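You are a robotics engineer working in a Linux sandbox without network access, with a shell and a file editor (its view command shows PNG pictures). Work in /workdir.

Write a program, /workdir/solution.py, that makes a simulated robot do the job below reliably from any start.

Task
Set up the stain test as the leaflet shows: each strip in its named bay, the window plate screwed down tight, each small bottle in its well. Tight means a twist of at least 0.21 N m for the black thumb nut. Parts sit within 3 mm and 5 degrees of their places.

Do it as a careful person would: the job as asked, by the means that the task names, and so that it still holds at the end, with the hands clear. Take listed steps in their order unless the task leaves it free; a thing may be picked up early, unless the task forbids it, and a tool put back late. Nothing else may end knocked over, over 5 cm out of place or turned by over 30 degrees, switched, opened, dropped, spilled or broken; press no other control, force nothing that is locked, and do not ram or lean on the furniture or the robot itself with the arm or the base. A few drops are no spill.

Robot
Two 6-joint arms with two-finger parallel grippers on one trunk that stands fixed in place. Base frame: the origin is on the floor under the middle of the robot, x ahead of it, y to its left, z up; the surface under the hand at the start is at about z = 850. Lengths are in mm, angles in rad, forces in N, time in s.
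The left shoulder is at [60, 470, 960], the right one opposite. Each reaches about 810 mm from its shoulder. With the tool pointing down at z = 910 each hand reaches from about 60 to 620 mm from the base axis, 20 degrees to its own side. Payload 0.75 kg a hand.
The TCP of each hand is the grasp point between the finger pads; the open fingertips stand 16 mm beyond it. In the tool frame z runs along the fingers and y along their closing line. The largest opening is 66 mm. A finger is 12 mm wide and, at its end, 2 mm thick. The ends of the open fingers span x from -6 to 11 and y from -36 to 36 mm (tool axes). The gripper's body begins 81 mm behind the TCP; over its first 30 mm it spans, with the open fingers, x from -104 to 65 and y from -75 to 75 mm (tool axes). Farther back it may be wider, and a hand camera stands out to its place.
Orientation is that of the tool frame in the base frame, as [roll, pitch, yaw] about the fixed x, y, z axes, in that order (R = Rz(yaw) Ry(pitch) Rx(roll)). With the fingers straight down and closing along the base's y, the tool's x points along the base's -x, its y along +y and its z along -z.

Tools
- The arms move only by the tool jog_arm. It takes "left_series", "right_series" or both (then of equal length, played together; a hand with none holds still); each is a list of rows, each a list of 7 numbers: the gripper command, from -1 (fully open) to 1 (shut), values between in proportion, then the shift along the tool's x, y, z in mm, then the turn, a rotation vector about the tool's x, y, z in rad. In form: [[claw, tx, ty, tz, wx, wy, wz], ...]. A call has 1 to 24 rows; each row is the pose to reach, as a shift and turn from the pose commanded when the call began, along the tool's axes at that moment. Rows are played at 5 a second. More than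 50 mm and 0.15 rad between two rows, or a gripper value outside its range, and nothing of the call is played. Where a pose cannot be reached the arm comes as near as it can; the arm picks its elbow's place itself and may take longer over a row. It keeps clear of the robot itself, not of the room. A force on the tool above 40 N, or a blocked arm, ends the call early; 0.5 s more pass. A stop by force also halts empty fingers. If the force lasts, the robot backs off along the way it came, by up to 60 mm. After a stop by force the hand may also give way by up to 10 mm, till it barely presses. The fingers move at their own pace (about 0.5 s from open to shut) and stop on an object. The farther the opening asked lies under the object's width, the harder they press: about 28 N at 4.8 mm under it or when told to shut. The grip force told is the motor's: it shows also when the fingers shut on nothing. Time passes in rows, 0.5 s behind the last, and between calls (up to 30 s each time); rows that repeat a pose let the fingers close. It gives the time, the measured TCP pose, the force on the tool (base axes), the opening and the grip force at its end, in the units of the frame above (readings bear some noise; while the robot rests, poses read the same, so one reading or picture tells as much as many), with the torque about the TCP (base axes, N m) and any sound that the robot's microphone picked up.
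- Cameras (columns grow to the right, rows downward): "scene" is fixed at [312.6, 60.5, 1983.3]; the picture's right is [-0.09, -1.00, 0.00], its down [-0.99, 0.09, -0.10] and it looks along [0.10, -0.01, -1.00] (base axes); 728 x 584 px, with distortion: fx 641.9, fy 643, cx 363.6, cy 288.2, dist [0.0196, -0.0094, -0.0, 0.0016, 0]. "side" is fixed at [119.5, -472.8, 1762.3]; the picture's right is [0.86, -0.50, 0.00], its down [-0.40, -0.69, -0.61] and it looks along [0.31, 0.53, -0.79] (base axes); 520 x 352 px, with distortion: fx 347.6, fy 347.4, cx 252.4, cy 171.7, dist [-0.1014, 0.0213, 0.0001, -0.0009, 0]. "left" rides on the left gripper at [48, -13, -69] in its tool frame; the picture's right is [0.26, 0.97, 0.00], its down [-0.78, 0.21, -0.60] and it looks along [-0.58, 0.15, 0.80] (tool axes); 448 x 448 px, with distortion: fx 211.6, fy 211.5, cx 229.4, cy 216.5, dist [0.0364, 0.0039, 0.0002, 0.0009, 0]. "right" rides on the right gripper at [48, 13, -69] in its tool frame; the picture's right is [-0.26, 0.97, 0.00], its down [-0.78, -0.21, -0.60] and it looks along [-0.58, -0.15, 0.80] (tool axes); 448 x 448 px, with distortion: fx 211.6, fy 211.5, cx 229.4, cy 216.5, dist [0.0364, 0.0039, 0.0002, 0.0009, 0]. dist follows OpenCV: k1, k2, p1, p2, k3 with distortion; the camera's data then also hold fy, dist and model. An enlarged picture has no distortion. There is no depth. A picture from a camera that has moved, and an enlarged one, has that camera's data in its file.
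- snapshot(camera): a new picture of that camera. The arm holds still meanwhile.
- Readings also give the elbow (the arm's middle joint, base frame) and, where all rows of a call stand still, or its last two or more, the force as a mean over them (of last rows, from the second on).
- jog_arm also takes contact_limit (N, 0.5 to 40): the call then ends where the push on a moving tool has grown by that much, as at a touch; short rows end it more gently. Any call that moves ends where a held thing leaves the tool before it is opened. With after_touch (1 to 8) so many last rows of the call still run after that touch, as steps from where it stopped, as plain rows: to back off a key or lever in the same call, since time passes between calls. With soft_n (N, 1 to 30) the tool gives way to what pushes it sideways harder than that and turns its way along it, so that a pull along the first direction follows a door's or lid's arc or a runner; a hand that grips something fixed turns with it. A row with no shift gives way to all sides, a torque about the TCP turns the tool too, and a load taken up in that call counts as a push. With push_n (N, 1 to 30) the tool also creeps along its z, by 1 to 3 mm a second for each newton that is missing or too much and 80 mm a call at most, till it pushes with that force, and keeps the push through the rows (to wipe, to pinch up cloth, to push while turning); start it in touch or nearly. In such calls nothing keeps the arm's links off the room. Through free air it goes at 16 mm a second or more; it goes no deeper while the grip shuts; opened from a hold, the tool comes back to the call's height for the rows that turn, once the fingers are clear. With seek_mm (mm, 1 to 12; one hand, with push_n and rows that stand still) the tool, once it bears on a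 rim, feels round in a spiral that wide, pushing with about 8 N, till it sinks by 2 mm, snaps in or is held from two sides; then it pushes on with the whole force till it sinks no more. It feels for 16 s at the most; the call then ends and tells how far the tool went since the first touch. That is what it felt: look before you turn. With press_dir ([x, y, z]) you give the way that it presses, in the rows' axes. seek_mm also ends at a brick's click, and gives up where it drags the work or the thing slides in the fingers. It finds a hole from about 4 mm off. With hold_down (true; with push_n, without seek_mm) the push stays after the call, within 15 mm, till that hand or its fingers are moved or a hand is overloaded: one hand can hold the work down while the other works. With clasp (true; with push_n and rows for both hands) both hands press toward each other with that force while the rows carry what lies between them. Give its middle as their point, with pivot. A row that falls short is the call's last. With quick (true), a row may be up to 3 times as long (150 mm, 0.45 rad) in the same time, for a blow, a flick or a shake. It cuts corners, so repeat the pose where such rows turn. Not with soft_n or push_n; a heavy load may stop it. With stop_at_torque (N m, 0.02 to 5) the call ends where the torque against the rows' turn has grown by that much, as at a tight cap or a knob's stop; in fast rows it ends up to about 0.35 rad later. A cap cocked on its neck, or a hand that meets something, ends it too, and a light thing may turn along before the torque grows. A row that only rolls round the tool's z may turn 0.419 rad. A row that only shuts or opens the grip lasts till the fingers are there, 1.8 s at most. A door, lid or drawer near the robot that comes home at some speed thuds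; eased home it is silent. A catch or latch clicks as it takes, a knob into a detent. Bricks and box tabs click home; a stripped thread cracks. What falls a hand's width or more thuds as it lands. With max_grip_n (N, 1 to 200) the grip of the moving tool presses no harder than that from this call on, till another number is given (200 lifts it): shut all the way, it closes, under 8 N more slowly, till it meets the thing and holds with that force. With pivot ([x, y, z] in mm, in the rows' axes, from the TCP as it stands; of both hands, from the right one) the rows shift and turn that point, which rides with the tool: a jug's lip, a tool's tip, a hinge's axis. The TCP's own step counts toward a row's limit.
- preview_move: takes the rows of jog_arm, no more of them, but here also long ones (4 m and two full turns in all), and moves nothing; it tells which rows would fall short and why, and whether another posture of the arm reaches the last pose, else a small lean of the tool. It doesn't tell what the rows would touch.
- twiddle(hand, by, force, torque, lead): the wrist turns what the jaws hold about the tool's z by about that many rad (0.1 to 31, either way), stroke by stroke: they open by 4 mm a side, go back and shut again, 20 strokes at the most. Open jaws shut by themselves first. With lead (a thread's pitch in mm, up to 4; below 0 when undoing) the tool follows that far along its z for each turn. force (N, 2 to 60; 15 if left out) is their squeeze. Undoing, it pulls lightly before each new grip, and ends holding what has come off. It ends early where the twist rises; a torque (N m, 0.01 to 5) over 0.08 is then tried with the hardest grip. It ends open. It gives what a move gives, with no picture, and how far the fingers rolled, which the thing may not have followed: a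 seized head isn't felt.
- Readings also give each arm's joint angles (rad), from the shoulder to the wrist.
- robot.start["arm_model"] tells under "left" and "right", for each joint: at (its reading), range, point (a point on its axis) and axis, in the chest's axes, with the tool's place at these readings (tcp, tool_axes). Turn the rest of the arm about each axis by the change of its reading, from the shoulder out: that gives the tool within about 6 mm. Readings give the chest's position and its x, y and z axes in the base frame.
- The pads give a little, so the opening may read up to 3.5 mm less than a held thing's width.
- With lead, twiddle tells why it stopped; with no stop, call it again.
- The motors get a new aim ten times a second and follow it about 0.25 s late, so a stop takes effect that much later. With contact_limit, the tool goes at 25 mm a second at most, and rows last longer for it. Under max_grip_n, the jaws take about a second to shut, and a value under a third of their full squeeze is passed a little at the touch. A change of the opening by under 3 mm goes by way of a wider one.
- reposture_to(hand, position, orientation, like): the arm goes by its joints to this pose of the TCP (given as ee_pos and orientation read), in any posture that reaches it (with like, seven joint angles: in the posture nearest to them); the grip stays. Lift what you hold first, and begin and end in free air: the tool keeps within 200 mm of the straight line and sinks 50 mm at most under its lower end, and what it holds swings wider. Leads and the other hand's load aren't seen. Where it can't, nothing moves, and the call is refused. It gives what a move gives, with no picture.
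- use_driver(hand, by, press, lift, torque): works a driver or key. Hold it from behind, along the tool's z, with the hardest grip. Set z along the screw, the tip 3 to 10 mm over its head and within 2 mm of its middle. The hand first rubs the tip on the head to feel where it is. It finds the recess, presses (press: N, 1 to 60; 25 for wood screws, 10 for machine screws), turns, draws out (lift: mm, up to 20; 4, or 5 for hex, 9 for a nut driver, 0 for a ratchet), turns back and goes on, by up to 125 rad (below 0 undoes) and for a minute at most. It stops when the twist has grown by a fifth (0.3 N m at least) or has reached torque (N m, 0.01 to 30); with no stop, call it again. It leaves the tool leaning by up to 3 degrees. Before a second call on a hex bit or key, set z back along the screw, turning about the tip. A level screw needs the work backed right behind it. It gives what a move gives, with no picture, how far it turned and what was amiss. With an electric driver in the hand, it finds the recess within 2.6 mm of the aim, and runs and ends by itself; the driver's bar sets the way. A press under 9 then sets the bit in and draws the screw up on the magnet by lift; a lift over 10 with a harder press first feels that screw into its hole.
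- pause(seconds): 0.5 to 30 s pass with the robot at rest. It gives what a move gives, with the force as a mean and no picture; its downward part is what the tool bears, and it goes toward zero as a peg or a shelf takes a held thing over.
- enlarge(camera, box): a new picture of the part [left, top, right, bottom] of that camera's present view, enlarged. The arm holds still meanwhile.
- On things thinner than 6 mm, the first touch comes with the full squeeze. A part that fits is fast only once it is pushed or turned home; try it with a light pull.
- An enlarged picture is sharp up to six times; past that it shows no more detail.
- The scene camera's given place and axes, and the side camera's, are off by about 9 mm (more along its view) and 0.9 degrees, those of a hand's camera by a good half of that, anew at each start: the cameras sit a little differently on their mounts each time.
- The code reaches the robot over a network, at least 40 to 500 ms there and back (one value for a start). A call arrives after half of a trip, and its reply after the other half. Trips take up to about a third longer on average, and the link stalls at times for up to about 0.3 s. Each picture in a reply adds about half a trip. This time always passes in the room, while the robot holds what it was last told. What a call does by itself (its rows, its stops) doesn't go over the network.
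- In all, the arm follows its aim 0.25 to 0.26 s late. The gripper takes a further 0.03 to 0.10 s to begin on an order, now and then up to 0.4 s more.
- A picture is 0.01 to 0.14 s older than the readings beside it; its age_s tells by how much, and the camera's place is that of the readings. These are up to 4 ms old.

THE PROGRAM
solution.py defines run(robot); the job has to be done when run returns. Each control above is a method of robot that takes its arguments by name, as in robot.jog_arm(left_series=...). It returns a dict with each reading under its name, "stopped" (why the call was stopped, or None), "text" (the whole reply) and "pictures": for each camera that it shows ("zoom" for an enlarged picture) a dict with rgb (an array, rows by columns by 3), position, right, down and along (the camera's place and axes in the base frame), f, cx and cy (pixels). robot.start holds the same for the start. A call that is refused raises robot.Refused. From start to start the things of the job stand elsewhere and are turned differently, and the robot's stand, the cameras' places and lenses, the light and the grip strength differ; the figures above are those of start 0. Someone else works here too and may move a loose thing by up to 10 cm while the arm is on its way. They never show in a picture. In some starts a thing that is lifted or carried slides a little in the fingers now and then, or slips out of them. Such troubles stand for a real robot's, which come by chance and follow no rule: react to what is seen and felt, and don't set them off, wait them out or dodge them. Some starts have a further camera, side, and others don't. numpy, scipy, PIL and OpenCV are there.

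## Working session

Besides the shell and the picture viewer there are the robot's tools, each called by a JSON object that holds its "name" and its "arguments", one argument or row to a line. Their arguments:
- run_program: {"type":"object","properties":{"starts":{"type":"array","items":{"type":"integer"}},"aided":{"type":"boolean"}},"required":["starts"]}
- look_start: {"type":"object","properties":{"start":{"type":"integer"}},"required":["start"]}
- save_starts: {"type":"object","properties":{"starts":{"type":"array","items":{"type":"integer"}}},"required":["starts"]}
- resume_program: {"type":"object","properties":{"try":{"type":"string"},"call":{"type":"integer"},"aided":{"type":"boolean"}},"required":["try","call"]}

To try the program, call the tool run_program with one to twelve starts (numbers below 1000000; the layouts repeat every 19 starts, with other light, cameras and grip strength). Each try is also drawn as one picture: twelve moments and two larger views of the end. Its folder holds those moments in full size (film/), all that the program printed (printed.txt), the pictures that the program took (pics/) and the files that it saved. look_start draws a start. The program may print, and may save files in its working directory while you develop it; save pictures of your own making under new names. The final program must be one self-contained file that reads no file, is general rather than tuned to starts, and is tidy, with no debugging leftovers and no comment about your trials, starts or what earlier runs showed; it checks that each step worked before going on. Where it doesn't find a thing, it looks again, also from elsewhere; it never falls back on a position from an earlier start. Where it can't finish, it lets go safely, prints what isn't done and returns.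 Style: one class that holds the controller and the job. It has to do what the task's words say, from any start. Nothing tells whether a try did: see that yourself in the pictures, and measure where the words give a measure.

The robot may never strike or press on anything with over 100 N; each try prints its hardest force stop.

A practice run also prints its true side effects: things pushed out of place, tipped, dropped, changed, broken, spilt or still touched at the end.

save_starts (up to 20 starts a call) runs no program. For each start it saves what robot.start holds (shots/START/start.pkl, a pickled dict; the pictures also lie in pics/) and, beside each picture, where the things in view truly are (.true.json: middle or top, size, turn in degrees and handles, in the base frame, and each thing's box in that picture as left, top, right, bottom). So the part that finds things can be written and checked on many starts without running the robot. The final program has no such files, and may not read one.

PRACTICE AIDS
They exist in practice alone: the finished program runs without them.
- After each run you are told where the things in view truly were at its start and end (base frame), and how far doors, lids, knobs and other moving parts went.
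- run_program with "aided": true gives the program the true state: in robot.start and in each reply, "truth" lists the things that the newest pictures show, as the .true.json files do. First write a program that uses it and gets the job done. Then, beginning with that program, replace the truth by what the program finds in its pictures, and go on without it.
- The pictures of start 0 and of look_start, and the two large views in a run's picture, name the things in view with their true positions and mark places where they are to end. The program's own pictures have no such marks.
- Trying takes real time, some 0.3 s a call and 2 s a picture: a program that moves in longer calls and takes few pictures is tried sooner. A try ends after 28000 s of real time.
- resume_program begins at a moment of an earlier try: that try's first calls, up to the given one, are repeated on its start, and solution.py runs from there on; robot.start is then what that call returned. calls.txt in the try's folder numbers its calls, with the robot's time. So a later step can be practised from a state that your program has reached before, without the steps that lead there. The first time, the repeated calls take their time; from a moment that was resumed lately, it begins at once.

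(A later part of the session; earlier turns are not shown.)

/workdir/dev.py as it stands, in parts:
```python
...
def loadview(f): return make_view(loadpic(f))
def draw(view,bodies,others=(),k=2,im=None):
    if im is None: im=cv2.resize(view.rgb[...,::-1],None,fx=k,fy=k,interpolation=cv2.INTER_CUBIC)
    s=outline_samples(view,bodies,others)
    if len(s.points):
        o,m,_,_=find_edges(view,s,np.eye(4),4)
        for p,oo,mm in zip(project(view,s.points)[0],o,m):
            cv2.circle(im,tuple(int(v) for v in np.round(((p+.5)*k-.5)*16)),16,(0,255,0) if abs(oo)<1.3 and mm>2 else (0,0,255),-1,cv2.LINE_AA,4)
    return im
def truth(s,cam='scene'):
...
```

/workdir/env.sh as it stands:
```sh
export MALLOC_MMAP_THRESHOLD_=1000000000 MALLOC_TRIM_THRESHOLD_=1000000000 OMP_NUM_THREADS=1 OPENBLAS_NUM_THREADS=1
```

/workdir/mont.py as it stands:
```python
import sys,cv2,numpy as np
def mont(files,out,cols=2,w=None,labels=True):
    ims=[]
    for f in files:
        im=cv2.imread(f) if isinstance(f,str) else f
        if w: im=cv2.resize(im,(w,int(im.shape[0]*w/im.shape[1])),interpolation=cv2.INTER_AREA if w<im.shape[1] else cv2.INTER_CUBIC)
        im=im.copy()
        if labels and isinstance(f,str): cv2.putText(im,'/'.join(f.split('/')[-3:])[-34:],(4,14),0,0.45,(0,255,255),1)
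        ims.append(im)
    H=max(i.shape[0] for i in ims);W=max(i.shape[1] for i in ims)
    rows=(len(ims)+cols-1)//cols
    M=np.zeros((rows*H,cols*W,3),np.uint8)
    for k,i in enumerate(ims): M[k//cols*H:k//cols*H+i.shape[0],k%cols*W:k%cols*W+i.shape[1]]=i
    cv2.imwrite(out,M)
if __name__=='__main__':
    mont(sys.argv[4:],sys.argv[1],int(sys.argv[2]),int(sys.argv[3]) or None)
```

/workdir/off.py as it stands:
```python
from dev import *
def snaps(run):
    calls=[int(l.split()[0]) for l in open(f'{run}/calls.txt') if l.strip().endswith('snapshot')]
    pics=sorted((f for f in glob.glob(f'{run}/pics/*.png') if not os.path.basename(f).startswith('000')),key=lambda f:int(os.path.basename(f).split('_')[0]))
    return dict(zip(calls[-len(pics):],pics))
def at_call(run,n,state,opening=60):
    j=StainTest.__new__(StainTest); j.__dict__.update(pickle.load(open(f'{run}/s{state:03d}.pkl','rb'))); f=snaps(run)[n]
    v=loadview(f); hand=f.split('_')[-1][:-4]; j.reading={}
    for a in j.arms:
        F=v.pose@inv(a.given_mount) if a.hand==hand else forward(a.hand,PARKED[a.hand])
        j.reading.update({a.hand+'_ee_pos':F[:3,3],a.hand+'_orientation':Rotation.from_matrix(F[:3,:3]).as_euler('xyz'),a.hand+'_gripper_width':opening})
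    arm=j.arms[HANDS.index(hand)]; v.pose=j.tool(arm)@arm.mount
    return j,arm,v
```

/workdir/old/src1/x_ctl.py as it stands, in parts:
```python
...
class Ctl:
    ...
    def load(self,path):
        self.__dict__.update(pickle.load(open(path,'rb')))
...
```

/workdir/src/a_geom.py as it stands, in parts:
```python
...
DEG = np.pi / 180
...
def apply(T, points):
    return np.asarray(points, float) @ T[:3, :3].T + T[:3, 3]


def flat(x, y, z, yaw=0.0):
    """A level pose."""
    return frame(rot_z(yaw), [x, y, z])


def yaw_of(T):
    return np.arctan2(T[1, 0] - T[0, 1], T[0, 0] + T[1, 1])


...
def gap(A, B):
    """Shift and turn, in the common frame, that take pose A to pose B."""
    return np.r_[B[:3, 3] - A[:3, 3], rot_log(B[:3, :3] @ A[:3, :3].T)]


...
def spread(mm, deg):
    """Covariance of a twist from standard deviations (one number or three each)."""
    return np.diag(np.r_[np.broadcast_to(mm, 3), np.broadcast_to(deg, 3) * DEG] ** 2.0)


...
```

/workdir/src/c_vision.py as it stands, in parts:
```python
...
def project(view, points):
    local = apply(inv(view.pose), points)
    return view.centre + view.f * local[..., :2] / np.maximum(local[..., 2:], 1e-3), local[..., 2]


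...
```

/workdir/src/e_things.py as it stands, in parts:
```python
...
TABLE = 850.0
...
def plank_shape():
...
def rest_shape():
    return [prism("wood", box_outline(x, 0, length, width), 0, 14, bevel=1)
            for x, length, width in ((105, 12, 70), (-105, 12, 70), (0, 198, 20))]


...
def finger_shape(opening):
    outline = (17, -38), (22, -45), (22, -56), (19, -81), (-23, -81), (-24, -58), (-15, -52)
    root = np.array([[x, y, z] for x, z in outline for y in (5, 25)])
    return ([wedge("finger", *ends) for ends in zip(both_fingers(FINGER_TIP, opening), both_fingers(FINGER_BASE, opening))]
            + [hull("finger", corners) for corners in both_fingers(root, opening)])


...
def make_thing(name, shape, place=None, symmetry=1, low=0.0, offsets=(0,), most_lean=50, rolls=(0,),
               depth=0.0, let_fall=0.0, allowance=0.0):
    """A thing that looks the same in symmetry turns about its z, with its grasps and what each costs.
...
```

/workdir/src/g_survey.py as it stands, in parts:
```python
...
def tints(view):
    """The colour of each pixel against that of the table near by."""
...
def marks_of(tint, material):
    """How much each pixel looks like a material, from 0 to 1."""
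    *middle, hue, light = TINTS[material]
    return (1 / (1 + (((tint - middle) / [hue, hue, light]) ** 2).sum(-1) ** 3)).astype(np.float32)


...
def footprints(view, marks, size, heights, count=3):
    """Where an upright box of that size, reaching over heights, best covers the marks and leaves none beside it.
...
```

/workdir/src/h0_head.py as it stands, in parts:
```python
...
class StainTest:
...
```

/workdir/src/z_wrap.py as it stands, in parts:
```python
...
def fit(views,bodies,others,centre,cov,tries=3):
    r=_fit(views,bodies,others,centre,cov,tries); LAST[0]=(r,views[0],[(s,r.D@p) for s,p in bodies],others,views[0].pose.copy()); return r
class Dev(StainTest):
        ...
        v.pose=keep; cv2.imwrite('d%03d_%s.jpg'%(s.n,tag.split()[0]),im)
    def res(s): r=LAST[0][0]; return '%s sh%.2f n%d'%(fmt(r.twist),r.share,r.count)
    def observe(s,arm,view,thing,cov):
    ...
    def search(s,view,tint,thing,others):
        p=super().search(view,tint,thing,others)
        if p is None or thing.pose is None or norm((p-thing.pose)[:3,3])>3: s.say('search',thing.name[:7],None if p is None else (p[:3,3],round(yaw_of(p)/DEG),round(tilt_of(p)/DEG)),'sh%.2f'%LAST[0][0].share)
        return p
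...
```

{"name": "run_program", "arguments": {
  "starts": [1,9,15],
  "aided": true
}}

```text
start 1: the program ran to its end; ended at 16 s after 7 calls; force stops 0; side effects: none; picture: runs/022_start1/film.png
truly, at the start (base frame, mm): plastic test strip middle [591.0, 269.0, 862.0], turned 103.0 degrees; pine test strip middle [382.0, 322.0, 862.0], turned 23.0 degrees; composite test strip middle [356.0, 190.0, 862.0], turned 138.0 degrees; window plate middle [366.0, -35.0, 868.0], turned -84.0 degrees; small ketchup bottle middle [437.0, -326.0, 920.0], turned 19.0 degrees; small mustard bottle middle [559.0, -532.0, 920.0], turned 138.0 degrees; black thumb nut middle [371.0, -226.0, 859.0], turned -166.0 degrees; black thumb nut middle [452.0, -429.0, 859.0], turned 100.0 degrees; plate rest middle [366.0, -35.0, 857.0], turned -84.0 degrees; stain test plank middle [510.0, -60.0, 894.0], turned -90.0 degrees
truly, at the end (base frame, mm): plastic test strip middle [591.0, 269.0, 862.0], turned 103.0 degrees; pine test strip middle [382.0, 322.0, 862.0], turned 23.0 degrees; composite test strip middle [356.0, 190.0, 862.0], turned 138.0 degrees; window plate middle [366.0, -35.0, 868.0], turned -84.0 degrees; small ketchup bottle middle [437.0, -326.0, 920.0], turned 19.0 degrees; small mustard bottle middle [559.0, -532.0, 920.0], turned 138.0 degrees; black thumb nut middle [371.0, -226.0, 859.0], turned -166.0 degrees; black thumb nut middle [452.0, -429.0, 859.0], turned 100.0 degrees
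    ~~~~~~~~~~~~~~^^
  File "solution.py", line 1212, in survey
    raise Setback(f"the {thing.name} is not to be seen")
<run_path>.Setback: the thumb nut is not to be seen

start 9: the program ran to its end; ended at 1458 s after 834 calls; force stops 0; side effects: none; picture: runs/022_start9/film.png
truly, at the start (base frame, mm): plastic test strip middle [640.0, 206.0, 862.0], turned -87.0 degrees; pine test strip middle [492.0, 272.0, 862.0], turned -39.0 degrees; composite test strip middle [405.0, 95.0, 862.0], turned 72.0 degrees; window plate middle [408.0, -125.0, 868.0], turned -85.0 degrees; small ketchup bottle middle [521.0, -390.0, 920.0], turned 111.0 degrees; small mustard bottle middle [602.0, -495.0, 920.0], turned 79.0 degrees; black thumb nut middle [588.0, -427.0, 859.0], turned 65.0 degrees; black thumb nut middle [385.0, -349.0, 859.0], turned -175.0 degrees; plate rest middle [408.0, -125.0, 857.0], turned -85.0 degrees; stain test plank middle [560.0, -110.0, 894.0], turned -90.0 degrees
truly, at the end (base frame, mm): plastic test strip middle [552.0, -34.0, 903.0], turned 91.0 degrees; pine test strip middle [553.0, -109.0, 903.0], turned 91.0 degrees; composite test strip middle [554.0, -184.0, 903.0], turned -89.0 degrees; window plate middle [552.0, -110.0, 920.0], turned -89.0 degrees; small ketchup bottle middle [571.0, 76.0, 961.0], turned 172.0 degrees; small mustard bottle middle [576.0, -293.0, 961.0], turned 95.0 degrees; black thumb nut middle [554.0, -234.0, 933.0], turned 19.0 degrees; black thumb nut middle [551.0, 16.0, 933.0], turned -152.0 degrees

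start 15: the program ran to its end; ended at 624 s after 363 calls; force stops 0; side effects: none; picture: runs/022_start15/film.png
truly, at the start (base frame, mm): plastic test strip middle [600.0, 331.0, 862.0], turned -26.0 degrees; pine test strip middle [334.0, 506.0, 862.0], turned 15.0 degrees; composite test strip middle [436.0, 424.0, 862.0], turned -17.0 degrees; window plate middle [313.0, 195.0, 868.0], turned -84.0 degrees; small ketchup bottle middle [538.0, -317.0, 920.0], turned 78.0 degrees; small mustard bottle middle [310.0, -148.0, 920.0], turned 139.0 degrees; black thumb nut middle [350.0, -228.0, 859.0], turned -93.0 degrees; black thumb nut middle [441.0, -250.0, 859.0], turned -126.0 degrees; plate rest middle [313.0, 195.0, 857.0], turned -84.0 degrees; stain test plank middle [460.0, 90.0, 894.0], turned -90.0 degrees; stain test leaflet middle [657.0, -21.0, 983.0], turned -90.0 degrees
truly, at the end (base frame, mm): plastic test strip middle [460.0, 165.0, 903.0], turned -90.0 degrees; pine test strip middle [460.0, 90.0, 903.0], turned 90.0 degrees; composite test strip middle [459.0, 16.0, 903.0], turned 90.0 degrees; window plate middle [460.0, 91.0, 920.0], turned -90.0 degrees; small ketchup bottle middle [538.0, -317.0, 920.0], turned 78.0 degrees; small mustard bottle middle [310.0, -148.0, 920.0], turned 139.0 degrees; black thumb nut middle [460.0, 215.0, 940.0], turned 125.0 degrees; black thumb nut middle [479.0, -31.0, 939.0], turned -82.0 degrees; stain test plank middle [460.0, 90.0, 894.0], turned -90.0 degrees; stain test leaflet middle [657.0, -21.0, 983.0], turned -90.0 degrees; plate rest middle [312.0, 195.0, 857.0], turned -84.0 degrees
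    ~~~~~~~~~^^^^^^^^^^^^^^
  File "solution.py", line 1306, in take
    raise Setback(f"the fingers did not close on the {thing.name}")
<run_path>.Setback: the fingers did not close on the thumb nut
```

```bash
cd /workdir; for d in runs/022*; do echo $d; stat -c '%y' $d/solution.py $d/log.txt $d/d0[0-2]*plank.jpg | sort | sed -n '1p;$p'; done
```

```text
runs/022_start1
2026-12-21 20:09:42.370517306 +0000
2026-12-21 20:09:58.217048746 +0000
runs/022_start15
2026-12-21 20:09:41.587172164 +0000
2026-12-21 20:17:18.241074902 +0000
runs/022_start9
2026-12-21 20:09:44.015074553 +0000
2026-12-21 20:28:20.370457123 +0000stat: cannot statx 'runs/022_start1/d0[0-2]*plank.jpg': No such file or directory
```

```bash
cd /workdir; grep -E 'PLAN|SEAT|MISFIT|Trying|NIP|SCREW|stopped|FAIL' runs/022_start9/log.txt | cut -c1-135; grep stroke runs/022_start9/log.txt | awk 'NR%6==0' | cut -c1-90
```

```text
#23 t63  PLAN plastic strip left n2 c19.8 lean 30 off -0 to [397.5 -44.8 872. ] 0.3s
#32 t76  PLAN plastic strip left n2 c18.2 lean 30 off -1 to [397.5 -44.8 872. ] 0.2s
#45 t102  PLAN plastic strip right n1 c9.7 lean -35 off 14 to [557.  -27.8 890. ] 0.8s
#78 t139  PLAN plastic strip right n1 c5.4 lean -35 off 13 to [557.  -27.8 890. ] 0.0s
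#107 t185  MISFIT plastic 0.8 -0.6 TRUE [0, 76, 53] y90 t0
#119 t196  MISFIT plastic 0.2 0.2 TRUE [0, 76, 53] y90 t0
#119 t196  SEAT plastic strip True [ 0.   0.2  0.1 -0.  -0.   0.1] sh1.00 n67
#122 t202  PLAN pine strip left n2 c14.2 lean 25 off 0 to [397.6 -44.9 872. ] 0.7s
#133 t220  PLAN pine strip left n2 c12.6 lean 25 off -1 to [397.6 -44.9 872. ] 0.2s
#146 t244  PLAN pine strip right n1 c4.5 lean 25 off 0 to [ 557.2 -102.9  890. ] 0.3s
#161 t262  PLAN pine strip right n1 c3.2 lean 25 off -1 to [ 557.2 -102.9  890. ] 0.0s
#172 t281  MISFIT pine st 2.1 -1.2 TRUE [1, 0, 53] y90 t0
#177 t287  MISFIT pine st 0.4 0.0 TRUE [1, 0, 53] y90 t0
#177 t287  SEAT pine strip True [-0.2  0.2 -0.4  0.2 -0.4  0.1] sh1.00 n83
#179 t293  PLAN composite strip left n2 c12.4 lean 25 off 0 to [397.6 -44.9 872. ] 0.7s
#190 t308  PLAN composite strip left n2 c12.3 lean 25 off 0 to [397.6 -44.9 872. ] 0.4s
#202 t329  PLAN composite strip right n1 c2.8 lean 15 off -14 to [ 558.  -177.6  890. ] 0.4s
#212 t344  PLAN composite strip right n1 c1.0 lean 15 off -15 to [ 558.  -177.6  890. ] 0.1s
#220 t360  MISFIT composi 1.8 -0.6 TRUE [1, -75, 53] y-90 t0
#225 t366  MISFIT composi 0.3 1.7 TRUE [1, -75, 53] y-90 t0
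#225 t366  SEAT composite strip True [-0.4 -0.1  0.9 -0.3  0.8  0.1] sh0.91 n83
#227 t371  PLAN window plate right n1 c9.1 lean -35 off 0 to [ 557.1 -102.5  920. ] 0.1s
#259 t407  PLAN window plate right n1 c6.2 lean -35 off 2 to [ 557.1 -102.5  920. ] 0.0s
#281 t430  MISFIT window  1.2 4.4 TRUE [0, -1, 74] y-90 t0
#293 t441  MISFIT window  1.0 0.2 TRUE [0, -1, 70] y-90 t0
#293 t441  SEAT window plate True [-0.6 -0.9 -0.2 -0.2 -0.1 -0.1] sh0.98 n266
#295 t447  PLAN thumb nut right n1 c10.7 lean 45 off 0 to [555.6  22.4 930. ] 0.4s
#317 t472  PLAN thumb nut right n1 c7.1 lean 45 off 2 to [555.6  22.4 930. ] 0.0s
#344 t505  MISFIT thumb n 0.3 0.2 TRUE [0, 125, 90] y-89 t0
#356 t516  MISFIT thumb n 0.4 -0.1 TRUE [0, 125, 90] y-89 t0
#356 t516  SEAT thumb nut True [ 0.   0.3 -0.1 -0.   0.1 -0. ] sh1.00 n32
#358 t522  PLAN thumb nut None 0.6s
#359 t522  PLAN mustard bottle right n1 c2.3 lean 10 off 0 to [ 464. -657.  850.] 19.4s
#370 t559  PLAN mustard bottle right n1 c1.3 lean 10 off 1 to [ 359. -363.  850.] 24.8s
#383 t609  PLAN thumb nut right n1 c3.0 lean -10 off -0 to [ 558.9 -227.7  930. ] 0.1s
#396 t629  PLAN thumb nut right n1 c1.8 lean -10 off -0 to [ 558.9 -227.7  930. ] 0.1s
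#407 t644  MISFIT thumb n 0.3 -0.1 TRUE [1, -125, 90] y18 t0
#412 t650  MISFIT thumb n 0.2 -0.1 TRUE [1, -125, 90] y18 t0
#412 t650  SEAT thumb nut True [-0.  -0.1 -0.1  0.  -0.  -0. ] sh1.00 n21
#414 t661  PLAN strokes right lean 10 arc 108
#507 t871  SCREW 5.40 False TRUE [-1, -125, 84] y-145 t0
#508 t876  PLAN strokes left lean 45 arc 72
#672 t1192     | stopped in row 10 (left hand): the torque grew by the amount asked; the commanded pose is now the measured one
#673 t1194  NIP True lean 45 0.75/29.7
#676 t1197  SCREW 6.13 True TRUE [-2, 125, 83] y-152 t0
#678 t1204  PLAN strokes right lean 0 arc 180
#680 t1210  SCREW 5.40 False TRUE [2, -125, 84] y-144 t0
Trying again: the right arm did not get where it was sent.
#685 t1221  PLAN strokes left lean 45 arc 72
#698 t1239  NIP True lean 45 0.80/30.1
#701 t1243  SCREW 6.14 True TRUE [-2, 125, 83] y-152 t0
#702 t1248  PLAN strokes right lean 0 arc 180
#730 t1292     | stopped in row 4 (right hand): the torque grew by the amount asked; the commanded pose is now the measured one
#736 t1299  NIP True lean 0 0.30/29.4 0.32/29.4 0.32/29.4 0.36/29.4 0.38/29.4 0.63/29.5
#739 t1302  SCREW 5.96 True TRUE [2, -125, 83] y19 t0
#740 t1308  PLAN strokes left lean 45 arc 72
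#750 t1323  NIP True lean 45 0.72/30.2
#753 t1327  SCREW 6.14 True TRUE [-1, 125, 83] y-152 t0
#755 t1332  PLAN ketchup bottle right n2 c14.8 lean 15 off 0 to [359. -90. 850.] 1.8s
#766 t1350  PLAN ketchup bottle right n2 c13.9 lean 15 off 0 to [359. -90. 850.] 1.0s
#779 t1373  PLAN ketchup bottle left n1 c5.6 lean 35 off 0 to [568.6  83.1 890. ] 0.4s
#789 t1388  PLAN ketchup bottle left n1 c3.7 lean 35 off 3 to [568.6  83.1 890. ] 0.1s
#800 t1404  MISFIT ketchup 1.0 3.1 TRUE [20, 185, 111] y172 t1
#805 t1411  MISFIT ketchup 0.7 1.6 TRUE [19, 185, 111] y172 t0
#805 t1411  SEAT ketchup bottle True [ 0.7 -0.4  1.2  0.5  0.9 -0. ] sh0.84 n50
#807 t1416  PLAN mustard bottle right n1 c2.4 lean 15 off 0 to [ 576.4 -286.8  890. ] 0.4s
#819 t1433  PLAN mustard bottle right n1 c1.3 lean 16 off 1 to [ 576.4 -286.8  890. ] 0.1s
#828 t1446  MISFIT mustard 1.1 2.7 TRUE [24, -184, 111] y95 t0
#833 t1452  MISFIT mustard 0.6 0.8 TRUE [24, -184, 111] y95 t0
#833 t1452  SEAT mustard bottle True [ 0.6 -0.2  0.5 -0.3  0.7  0. ] sh0.80 n38
#443 t723  stroke False 0.11/30.6 [ 0.4  0.1 -0.  -0.1]
#470 t789  stroke False 0.08/29.6 [ 0.  -0.1  0.1 -0. ]
#500 t857  stroke False 0.10/29.5 [-0.4  0.   0.5  0.1]
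#530 t920  stroke False 0.17/30.8 [ 0.6  0.6 -0.7 -0. ]
#566 t984  stroke False 0.13/30.4 [ 0.7  1.1 -3.5  0.5]
#596 t1043  stroke False 0.23/29.5 [ 1.2  1.8 -0.9 -0. ]
#629 t1105  stroke False 0.24/29.6 [ 0.9  0.7 -1.5  0. ]
#657 t1163  stroke False 0.19/29.6 [0.8 0.6 0.2 0.1]
#702 t1248  PLAN strokes right lean 0 arc 180
```

```bash
cd /workdir && grep -E 'PLAN|SEAT|MISFIT|Trying|NIP|SCREW|stopped|FAIL|search' runs/022_start15/log.txt | awk '{n=substr($1,2)+0} n>=150 || n==0' | cut -c1-135; cat runs/022_start1/log.txt | head -16 | cut -c1-130
```

```text
Trying again: the left arm was stopped: stopped in row 9 (left hand): the held thing left the tool; the commanded pose is now the measu
#155 t269  MISFIT window  0.7 0.1 TRUE [0, 1, 70] y-90 t1
#160 t275  MISFIT window  0.6 0.0 TRUE [0, 1, 70] y-90 t0
#160 t275  SEAT window plate True [-0.5  0.2 -0.3  0.1  0.   0. ] sh0.98 n191
#162 t280  PLAN thumb nut right n2 c8.5 lean 0 off 0 to [254.  -6. 850.] 6.2s
#176 t307  load [ 0.2  0.9  6.6 17.2 -6.1  0.1] sh0.47 n17 FAIL
#176 t307  PLAN thumb nut right n2 c8.5 lean -0 off 1 to [254.  -6. 850.] 7.0s
#182 t332  load [ -0.3  -0.9   6.4 -17.3   5.6  -0. ] sh0.46 n17 FAIL
#192 t347  PLAN thumb nut left n1 c0.7 lean 0 off 0 to [454.3 202.  930. ] 0.2s
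#203 t362  PLAN thumb nut left n1 c0.5 lean 0 off 1 to [454.3 202.  930. ] 0.1s
#211 t372  MISFIT thumb n 0.3 0.5 TRUE [0, 125, 90] y125 t0
#216 t378  MISFIT thumb n 0.2 0.3 TRUE [0, 125, 90] y125 t0
#216 t378  SEAT thumb nut True [ 0.  -0.3  0.3  0.1 -0.   0. ] sh0.96 n28
#218 t383  PLAN thumb nut right n1 c2.8 lean 20 off -0 to [457.9 -47.9 930. ] 0.1s
Trying again: the fingers did not close on the thumb nut.
#233 t407  search thumb n (array([ 445.9, -238.8,  850. ]), 38, 0) sh0.94
#233 t407  PLAN thumb nut right n1 c2.7 lean 20 off -0 to [457.9 -47.9 930. ] 0.1s
#243 t423  load [-4.2 -4.5  8.3 -9.2  8.7  0. ] sh0.51 n19 FAIL
#243 t423  PLAN thumb nut right n1 c1.8 lean 20 off 1 to [457.9 -47.9 930. ] 0.0s
#247 t429  load [-7.  -5.4  4.7  5.9 -7.9 -0. ] sh0.38 n14 FAIL
#256 t446  load [-13.1  -9.9  11.8  -5.3   7.1   0. ] sh0.38 n15 FAIL
#256 t446  MISFIT thumb n 5.0 5.1 TRUE [5, -125, 96] y-127 t11
#259 t449  load [-4.2 -3.2  3.7 -1.8  2.3  0. ] sh0.45 n17 FAIL
#265 t463  load [-11.5  -8.7  12.2  -5.4   7.1   0. ] sh0.54 n20 FAIL
#265 t463  MISFIT thumb n 3.2 5.3 TRUE [4, -126, 97] y-128 t4
#268 t465  load [  3.2   2.3   2.7 -10.5  13.9   0. ] sh0.46 n16 FAIL
#277 t482  load [-11.3  -8.5  11.8  -2.5   3.2   0. ] sh0.58 n19 FAIL
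#277 t482  MISFIT thumb n 1.1 4.9 TRUE [3, -127, 97] y-129 t1
#280 t485  load [ 4.   3.   1.  -0.1  0.1  0. ] sh0.42 n14 FAIL
#287 t500  load [-11.1  -8.4  12.2  -5.8   7.7   0. ] sh0.60 n20 FAIL
#287 t500  MISFIT thumb n 3.9 4.6 TRUE [4, -126, 97] y-130 t6
Trying again: the thumb nut does not go into its place.
#294 t507  PLAN thumb nut right n1 c1.8 lean 20 off 1 to [457.6 -47.8 930. ] 0.0s
#298 t511  load [ 3.6  2.8  2.2 -2.9  3.9 -0. ] sh0.45 n15 FAIL
#305 t526  load [-6.9 -5.3  6.2 -2.   2.7  0. ] sh0.53 n20 FAIL
#305 t526  MISFIT thumb n 4.5 3.9 TRUE [4, -125, 96] y-132 t12
#308 t529  load [ -7.8  -5.9   2.   10.6 -14.3  -0.1] sh0.43 n16 FAIL
#315 t544  load [13.6 10.3 -0.8  1.1 -1.4 -0. ] sh0.48 n18 FAIL
#315 t544  MISFIT thumb n 3.5 3.0 TRUE [3, -125, 96] y-137 t9
#320 t550  MISFIT thumb n 10.1 9.2 TRUE [19, -121, 89] y-82 t90
#320 t550  SEAT thumb nut False [ 9.9  2.6  7.6  2.2  5.5 -0.1] sh0.81 n21
#322 t556  PLAN thumb nut right n1 c3.6 lean 25 off 0 to [457.6 -47.8 930. ] 0.1s
Trying again: the right arm did not get where it was sent.
#329 t571  PLAN thumb nut right n1 c3.6 lean 25 off 0 to [457.6 -47.8 930. ] 0.1s
#336 t582  see thumb n [-3.1 -3.2 -0.5  0.  -0.   0.5] sh0.54 n25 FAIL
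Trying again: the thumb nut has gone from between the fingers.
#342 t592  search thumb n (array([468.2, -43.5, 937.6]), 46, 6) sh0.40
#342 t592  PLAN thumb nut right n1 c3.7 lean 25 off 0 to [457.6 -47.8 930. ] 0.1s
Trying again: the fingers did not close on the thumb nut.
#356 t613  search thumb n (array([468.3, -43.6, 937.6]), 47, 6) sh0.40
#356 t613  PLAN thumb nut right n1 c3.7 lean 25 off 0 to [457.6 -47.8 930. ] 0.1s
#3 t8  swing left 2 miss [-1 12 -5  2  2  0]
#6 t16  swing right 2 miss [ 4 15 -4  0 -2  2]
#7 t16  search plank (array([492.5, -60.1, 866.2]), 0, 0) sh1.00
#7 t16  search window  (array([347.8, -34.2, 864. ]), 95, 0) sh1.00
#7 t16  search ketchup (array([ 416.9, -326. ,  850. ]), 0, 0) sh0.97
#7 t16  search mustard (array([ 537.5, -533.8,  850. ]), 0, 0) sh0.93
#7 t16  search plastic (array([574.9, 268.5, 850. ]), 12, 0) sh0.94
#7 t16  search pine st (array([367.2, 323.5, 850. ]), 113, 0) sh1.00
#7 t16  search composi (array([340.5, 191.7, 850. ]), 48, 0) sh1.00
#7 t16  search thumb n (array([ 431.3, -428.8,  850. ]), 0, 0) sh1.00
#7 t16  search thumb n None sh0.22
Traceback (most recent call last):
  File "solution.py", line 1675, in run
    try: return experiment(robot)
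                ~~~~~~~~~~^^^^^^^
  File "solution.py", line 1679, in experiment
```

```bash
cd /workdir && . ./env.sh && ls runs/022_start1/pics | tr '\n' ' '; rm -f v/a.png; R=runs/022_start15; python mont.py v/a.png 3 430 runs/022_start1/pics/*1_scene.png $R/d1{70,71,72,73,76}_*.jpg $R/d2{39,40,43,47,56}_[tl]*.jpg 2>&1 | tail -1; ls $R | grep -E '^d(1[67]|2[2-5])' | tr '\n' ' '
```

```text
000_left.json 000_left.png 000_right.json 000_right.png 000_scene.json 000_scene.png 000_side.json 000_side.png 009_scene.json 009_scene.png AttributeError: 'NoneType' object has no attribute 'shape'
d160_plank.jpg d160_seat.jpg d169_thumb.jpg d172_thumb.jpg d176_load.jpg d221_thumb.jpg d225_thumb.jpg d236_thumb.jpg d239_thumb.jpg d243_load.jpg d247_load.jpg d247_plank.jpg d256_load.jpg d256_plank.jpg d259_load.jpg d259_plank.jpg 
```

```bash
cd /workdir && . ./env.sh && rm -f v/a.png; R=runs/022_start15; python mont.py v/a.png 3 430 runs/022_start1/pics/009_scene.png $R/d172_thumb.jpg $R/d176_load.jpg $R/d221_thumb.jpg $R/d225_thumb.jpg $R/d239_thumb.jpg $R/d243_load.jpg $R/d247_load.jpg $R/d256_load.jpg; grep -v swing $R/log.txt | awk '{n=substr($1,2)+0} n>=218 && n<=243' | cut -c1-110
```

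```text
#218 t383  STATE survey
#218 t383  PLAN thumb nut right n1 c2.8 lean 20 off -0 to [457.9 -47.9 930. ] 0.1s
#221 t390  see thumb n [-0.6 -1.  -0.2 -0.   0.   2.2] sh1.00 n59 
#223 t392  settle 2 [-0.6 -0.1 -1.8 -0.2  0.   0.2] bias [  2 -21  -6   1   4   2]
#224 t394  settle 1 [-0.7 -0.  -0.6 -0.1 -0.1  0.2] bias [  3 -21  -3  -1   1   1]
#225 t394  see thumb n [-0.9 -1.  -0.3 -0.1  0.  -0.2] sh1.00 n59 
#226 t396  grip 0 0.0 23.3
#233 t407  search thumb n (array([ 445.9, -238.8,  850. ]), 38, 0) sh0.94
#233 t407  STATE survey
#233 t407  PLAN thumb nut right n1 c2.7 lean 20 off -0 to [457.9 -47.9 930. ] 0.1s
#236 t415  see thumb n [ 0.1 -0.4 -0.1  0.  -0.   9.1] sh1.00 n59 
#237 t416  settle 1 [-0.5 -0.5  1.5  0.3 -0.4  0.1] bias [  2 -20  -6   1  -3  -1]
#238 t418  settle 1 [-0.9  0.6  0.4  0.   0.2 -0. ] bias [  2 -20  -6   3   0   0]
#239 t418  see thumb n [-0.1 -1.4 -0.2 -0.  -0.  -0.1] sh1.00 n59 
#240 t420  grip 0 30.8 29.1
#243 t423  load [-4.2 -4.5  8.3 -9.2  8.7  0. ] sh0.51 n19 FAIL
#243 t423  PLAN thumb nut right n1 c1.8 lean 20 off 1 to [457.9 -47.9 930. ] 0.0s
```

View /workdir/v/a.png

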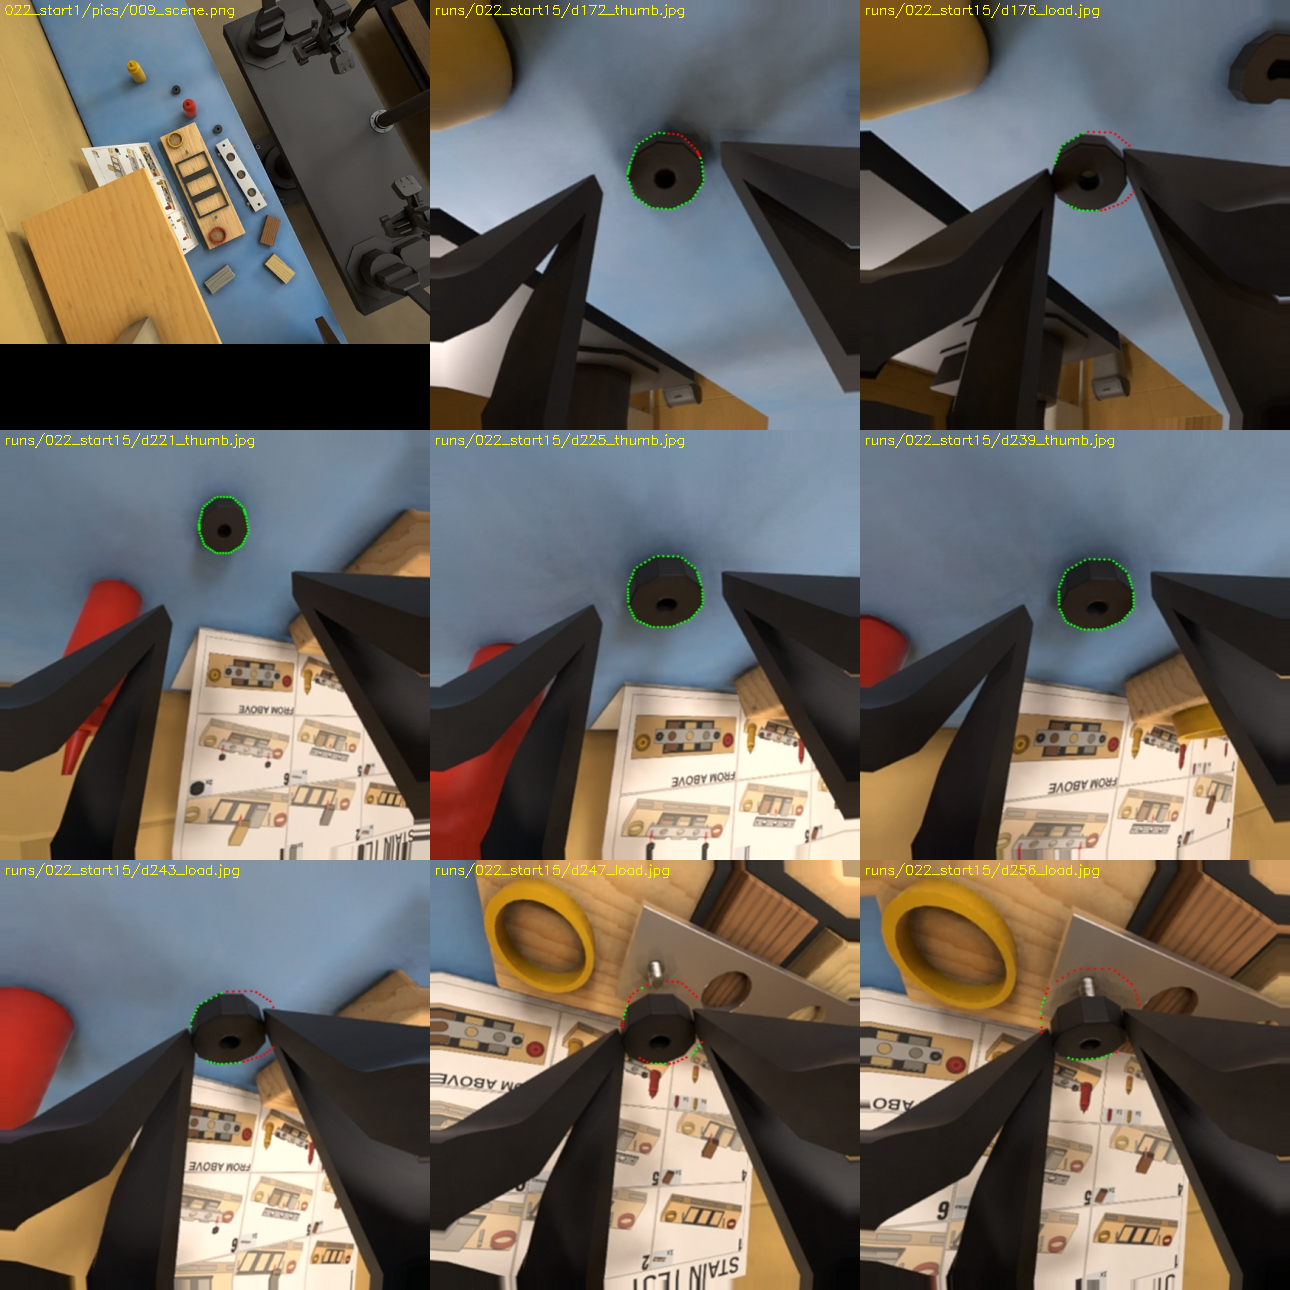

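```bash
cd /workdir && . ./env.sh && cat > /tmp/x.py <<'E'
import sys; sys.path.insert(0,'/workdir')
from off import *
for R in ('/workdir/runs/022_start15','/workdir/runs/022_start9'):
  S=snaps(R); st=pickle.load(open(sorted(glob.glob(R+'/s0*.pkl'))[0],'rb'))
  for a in st['arms']:
    fs=[f'{R}/pics/000_{a.hand}.png']+[f for k,f in S.items() if a.hand in f][:3]
    print(R[-7:],a.hand,'used',np.r_[gap(a.given_mount,a.mount)[:3],gap(a.given_mount,a.mount)[3:]/DEG])
    for f in fs:
        v=loadview(f); v.pose=a.given_mount.copy(); fg=finger_shape(66)
        r=fit([v],[(fg,np.eye(4))],[],a.given_mount[:3,3],spread(4.5,.35)); m=inv(r.D)@a.given_mount; g=gap(a.given_mount,m)
        print('   ',os.path.basename(f),g[:3],g[3:]/DEG,'sh%.2f n%d'%(r.share,r.count),'sd',np.sqrt(np.diag(r.cov))[:3])
        if '15' in R and a.hand=='right': cv2.imwrite('v/f%d.png'%fs.index(f),draw(v,[(fg,r.D)],k=1.4))
E
python /tmp/x.py; rm -f v/a.png; python mont.py v/a.png 2 627 v/f0.png v/f1.png v/f2.png v/f3.png
```

```text
start15 left used [ 7.42 -2.03 -5.82  0.14  0.18 -0.1 ]
    000_left.png [ 7.42 -2.03 -5.82] [ 0.14  0.18 -0.1 ] sh0.92 n134 sd [0.22 0.41 0.42]
    012_left.png [ 7.44 -2.06 -5.85] [ 0.12  0.17 -0.11] sh0.94 n137 sd [0.23 0.41 0.43]
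    014_left.png [ 7.42 -2.08 -5.74] [ 0.13  0.16 -0.13] sh0.86 n125 sd [0.23 0.42 0.42]
    017_left.png [ 7.41 -2.09 -5.74] [ 0.1   0.17 -0.13] sh0.93 n135 sd [0.22 0.41 0.43]
start15 right used [-1.63 -8.6  -1.46  0.39  0.13 -0.82]
    000_right.png [-1.58 -8.59 -1.61] [ 0.39  0.13 -0.82] sh0.69 n94 sd [0.3  0.48 0.61]
    021_right.png [-3.65 -2.63  4.29] [-0.14  0.03  0.55] sh0.68 n92 sd [0.26 0.5  0.7 ]
    024_right.png [-2.17 -7.99  0.68] [ 0.31  0.   -0.71] sh0.67 n90 sd [0.31 0.48 0.7 ]
    026_right.png [-3.4  -2.07  3.46] [-0.07 -0.02  0.68] sh0.70 n95 sd [0.24 0.44 0.72]
_start9 left used [ 5.95 -4.65 -3.62 -0.46  0.02  0.08]
    000_left.png [ 5.95 -4.65 -3.62] [-0.46  0.02  0.08] sh0.98 n141 sd [0.22 0.4  0.41]
    014_left.png [ 5.95 -4.67 -3.55] [-0.47 -0.    0.07] sh0.94 n134 sd [0.22 0.41 0.44]
    016_left.png [ 5.95 -4.65 -3.63] [-0.46  0.04  0.09] sh0.96 n137 sd [0.23 0.41 0.43]
    019_left.png [ 5.89 -4.55 -3.35] [-0.43  0.01  0.1 ] sh0.92 n132 sd [0.23 0.42 0.44]
_start9 right used [ 3.62  6.06 -0.93 -0.13  0.15 -0.01]
    000_right.png [ 3.82  6.15 -1.41] [-0.14  0.16 -0.01] sh0.95 n136 sd [0.23 0.38 0.41]
    023_right.png [ 3.81  6.2  -1.41] [-0.11  0.16  0.03] sh0.93 n132 sd [0.22 0.38 0.42]
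    026_right.png [ 3.79  6.25 -1.36] [-0.07  0.16  0.03] sh0.89 n126 sd [0.22 0.41 0.42]
    028_right.png [ 3.85  6.21 -1.31] [-0.13  0.12  0.04] sh0.80 n113 sd [0.23 0.41 0.46]
```

View /workdir/v/a.png

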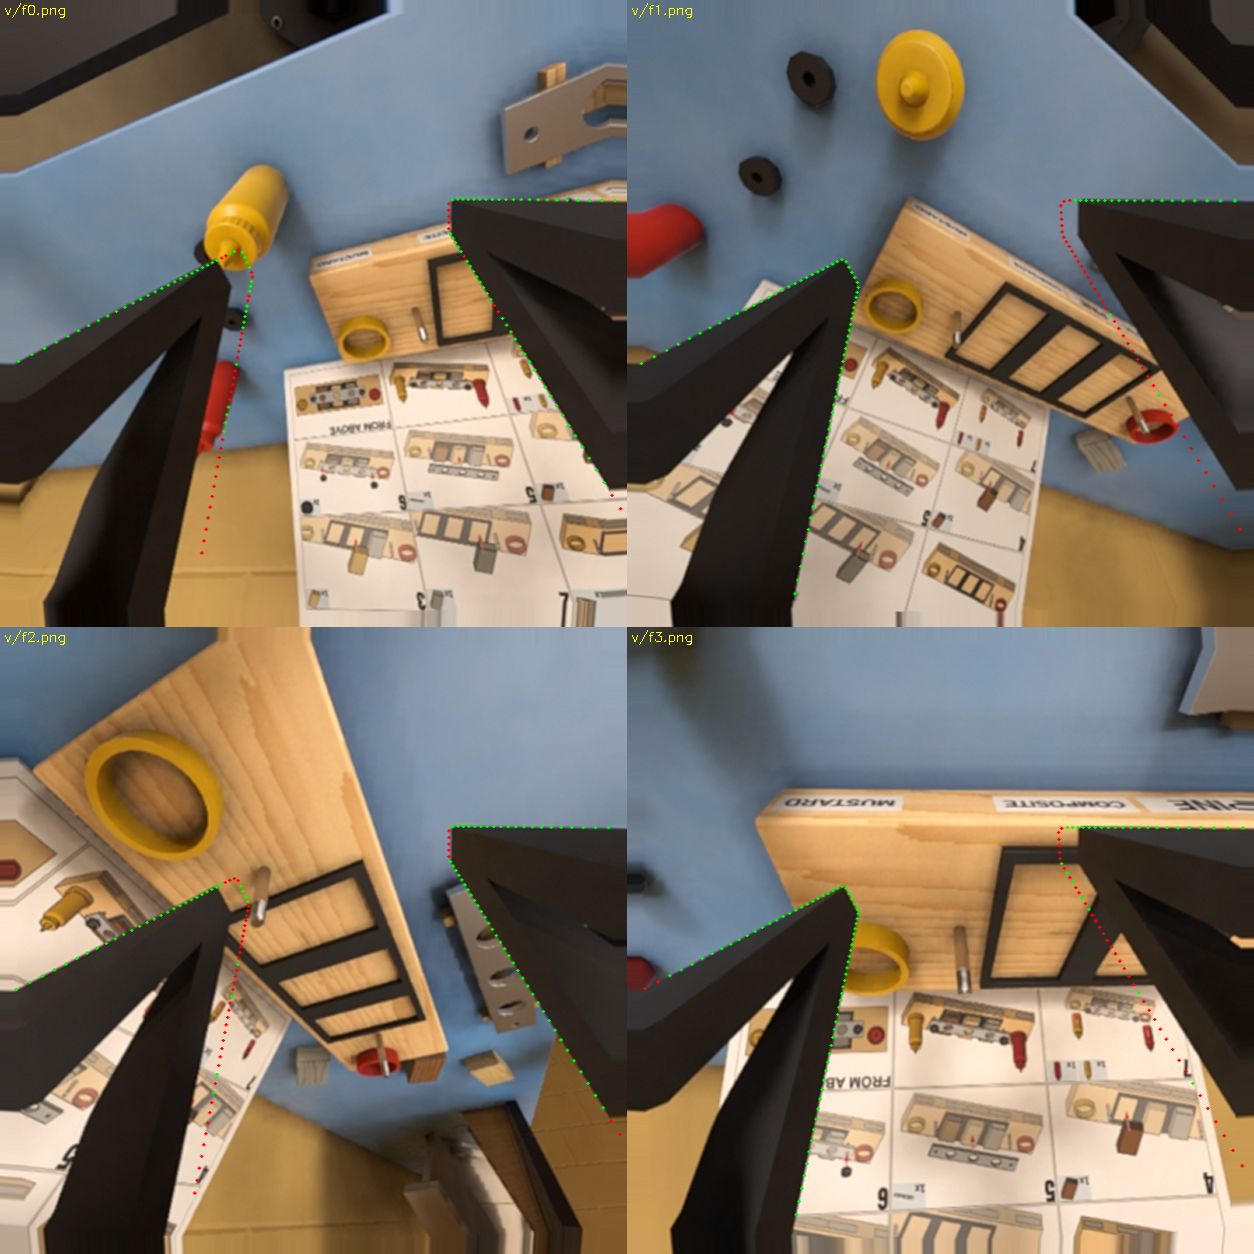

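```bash
cd /workdir && . ./env.sh && cat > /tmp/x.py <<'E'
import sys; sys.path.insert(0,'/workdir')
from off import *
v=loadview('/workdir/runs/022_start1/pics/009_scene.png'); t=tints(v)
T=truth(1)
j=StainTest.__new__(StainTest); j.plank=make_thing('plank',plank_shape()); j.plate=None; j.rest=make_thing('r',rest_shape())
seen=j.search(v,t,j.plank,[]); P=flat(*seen[:2,3],TABLE,yaw_of(seen)); v.pose=P@inv(seen)@v.pose
m=marks_of(t,'black')
print(footprints(v,m,[32,32],[862,868],8))
for k in('nut0','nut1'):
    p=apply(P@inv(T['plank'])@T[k],[8,0,18]); px=project(v,p)[0]; print(p,px,t[int(px[1]),int(px[0])],m[int(px[1]),int(px[0])])
x,y=int(px[0]),int(px[1])
cv2.imwrite('v/a.png',cv2.resize(np.hstack([v.rgb[120:260,250:420,::-1],cv2.cvtColor((m*255).astype(np.uint8),cv2.COLOR_GRAY2BGR)[120:260,250:420]]),None,fx=3.5,fy=3.5))
E
rm -f v/a.png; python /tmp/x.py
```

```text
[(np.float32(0.6182719), np.float64(197.0), np.float64(-54.0), np.float64(0.0)), (np.float32(0.61251926), np.float64(431.0), np.float64(-429.0), np.float64(0.0)), (np.float32(0.59847564), np.float64(200.0), np.float64(72.0), np.float64(0.0)), (np.float32(0.5740061), np.float64(200.0), np.float64(120.0), np.float64(0.0)), (np.float32(0.51287895), np.float64(239.0), np.float64(117.0), np.float64(0.0)), (np.float32(0.44151092), np.float64(239.0), np.float64(-84.0), np.float64(0.0)), (np.float32(0.41807243), np.float64(200.0), np.float64(-102.0), np.float64(0.0)), (np.float32(0.39911723), np.float64(353.0), np.float64(-225.0), np.float64(0.0))]
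[ 344.4  -226.83  868.  ] [371.31 216.16] [ 0.22 -0.21 -0.78] 0.72423166
[ 430.22 -420.71  868.  ] [299.54 154.75] [ 0.28 -0.25 -1.  ] 0.9995754
```

View /workdir/v/a.png

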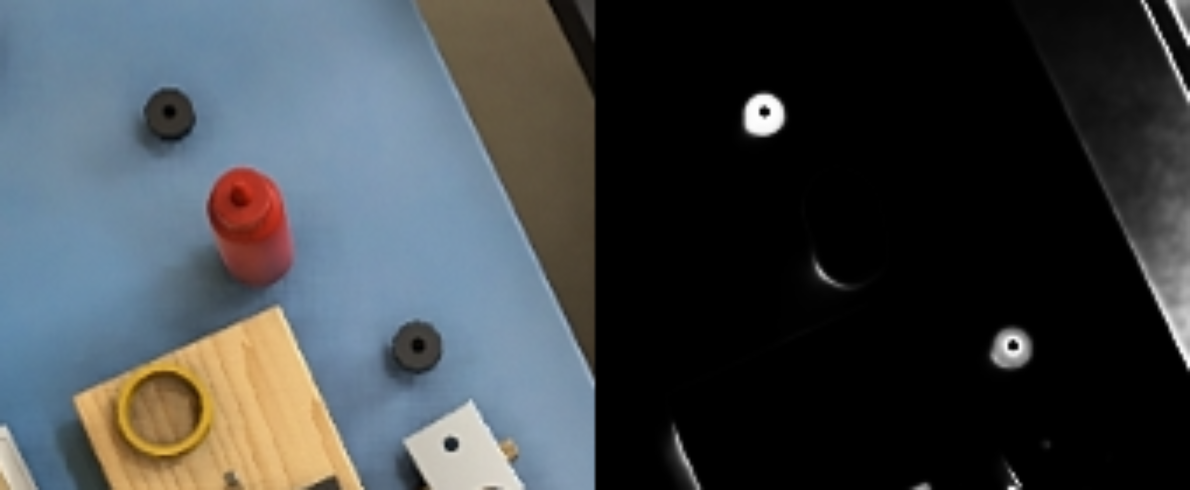

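```bash
cd /workdir && grep -B4 -A3 'did not get' runs/022_start9/log.txt | cut -c1-200; grep -B3 -A3 'did not get' runs/022_start15/log.txt | cut -c1-200;  grep -B14 -A16 'held thing left' runs/022_start15/log.txt | cut -c1-130; grep -n '|' runs/022_start*/log.txt | cut -d'|' -f2- | cut -c1-150 | sort | uniq -c | sort -rn | head
```

```text
#678 t1204  swing left 1 miss [ 49  19   6 -27   3  44]
#678 t1204  PLAN strokes right lean 0 arc 180
#680 t1210  swing right 1 miss [   7   63 -135    1   69   -5]
#680 t1210  SCREW 5.40 False TRUE [2, -125, 84] y-144 t0
Trying again: the right arm did not get where it was sent.
#684 t1215  STATE tighten
#685 t1221  swing right 1 miss [-5 26  0  1 -1 -4]
#685 t1221  PLAN strokes left lean 45 arc 72
#322 t556  STATE survey
#322 t556  PLAN thumb nut right n1 c3.6 lean 25 off 0 to [457.6 -47.8 930. ] 0.1s
#323 t561  swing right 1 miss [   2   20 -103   -9   62   15]
Trying again: the right arm did not get where it was sent.
#328 t571  swing right 1 miss [ 0 11 14  2 -2  3]
#329 t571  STATE survey
#329 t571  PLAN thumb nut right n1 c3.6 lean 25 off 0 to [457.6 -47.8 930. ] 0.1s
#78 t143  see plank [-0.  -0.1 -0.3  0.   0.  -0. ] sh0.90 n396 
#78 t143  MISFIT pine st 0.1 -0.0 TRUE [1, 0, 53] y90 t0
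#78 t143  SEAT pine strip True [-0.1  0.  -0.4 -0.2 -0.4 -0. ] sh1.00 n83
#79 t148  swing left 1 miss [ 0 29  6 -2  2 -1]
#80 t148  STATE survey
#80 t148  PLAN composite strip left n1 c5.6 lean 30 off -0 to [457.    2.1 890. ] 0.4s
#82 t157  swing left 1 miss [-3 13  3 10 -1 -9]
#83 t157  see composi [ 0.4  0.8 -0.6  0.1  0.   0.1] sh0.94 n90 
#86 t160  settle 3 [-0.9  0.1 -2.4  0.5  0.3 -0. ] bias [ -1 -20  -5   4   3  -4]
#87 t162  settle 1 [-0.4 -0.  -1.4  0.   0.  -0.1] bias [ -1 -19  -3   5   0  -5]
#88 t162  see composi [-0.1  0.4 -0.1  0.  -0.2  0. ] sh0.91 n96 
#89 t164  grip 0 49.4 28.9
#92 t166  load [-0.   0.1  0.   0.  -0.   0. ] sh0.91 n80 
#92 t166  PLAN composite strip left n1 c3.6 lean 30 off -0 to [457.    2.1 890. ] 0.1s
#93 t169     | stopped in row 9 (left hand): the held thing left the tool; the commanded pose is now the measured one
#93 t169  swing left 2 miss [-296  431 -599  -56  -50  429]
Trying again: the left arm was stopped: stopped in row 9 (left hand): the held thing left the tool; the commanded pose is now the 
#99 t181  swing left 1 miss [ 2 21  4  0 -5 -2]
#100 t181  search composi (array([454.2, 348.7, 850. ]), 41, 0) sh1.00
#100 t181  STATE survey
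#100 t181  PLAN composite strip left n1 c5.6 lean 30 off -0 to [457.    2.1 890. ] 0.3s
#102 t189  swing left 1 miss [ 4 -3  3 -2 -4  2]
#103 t189  see composi [ 1.8  0.7  0.1 -0.   0.2  0.1] sh0.76 n66 
#104 t191  settle 1 [ 0.3  0.6 -0.7 -0.  -0.   0.2] bias [  1 -20  -9  -1   3   2]
#105 t192  settle 1 [-0.7 -0.3 -0.7  0.1 -0.1  0.3] bias [  0 -22  -3  -1  -3  -1]
#106 t192  see composi [-0.4 -0.3 -0.1  0.1 -0.2  0.1] sh0.63 n64 
#107 t194  grip 0 49.3 29.0
#110 t196  load [ 0.  -0.  -0.1  0.2 -0.2  0. ] sh0.82 n67 
#110 t196  PLAN composite strip left n1 c3.7 lean 31 off -1 to [457.    2.1 890. ] 0.1s
#112 t207  swing left 3 miss [ -1  -6   6   5 -12   3]
#114 t209  settle 2 [ 0.5 -1.1  3.3 -0.5 -0.7 -0.3] bias [  0 -31   0   6 -10  -6]
#115 t209  see plank [ 0.1 -0.4 -0.4  0.1 -0.1 -0.2] sh0.88 n161 
#115 t209  load [-0.  -0.  -0.3 -0.  -0.1  0.1] sh0.77 n63 
      1  stopped in row 9 (left hand): the held thing left the tool; the commanded pose is now the measured one
      1  stopped in row 4 (right hand): the torque grew by the amount asked; the commanded pose is now the measured one
      1  stopped in row 10 (left hand): the torque grew by the amount asked; the commanded pose is now the measured one
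      1  right hand out of reach, approached as far as the arm can: row 1 (row 1: the arm can't take that pose from this posture; short by 0.0 mm and 0.052 ra
```

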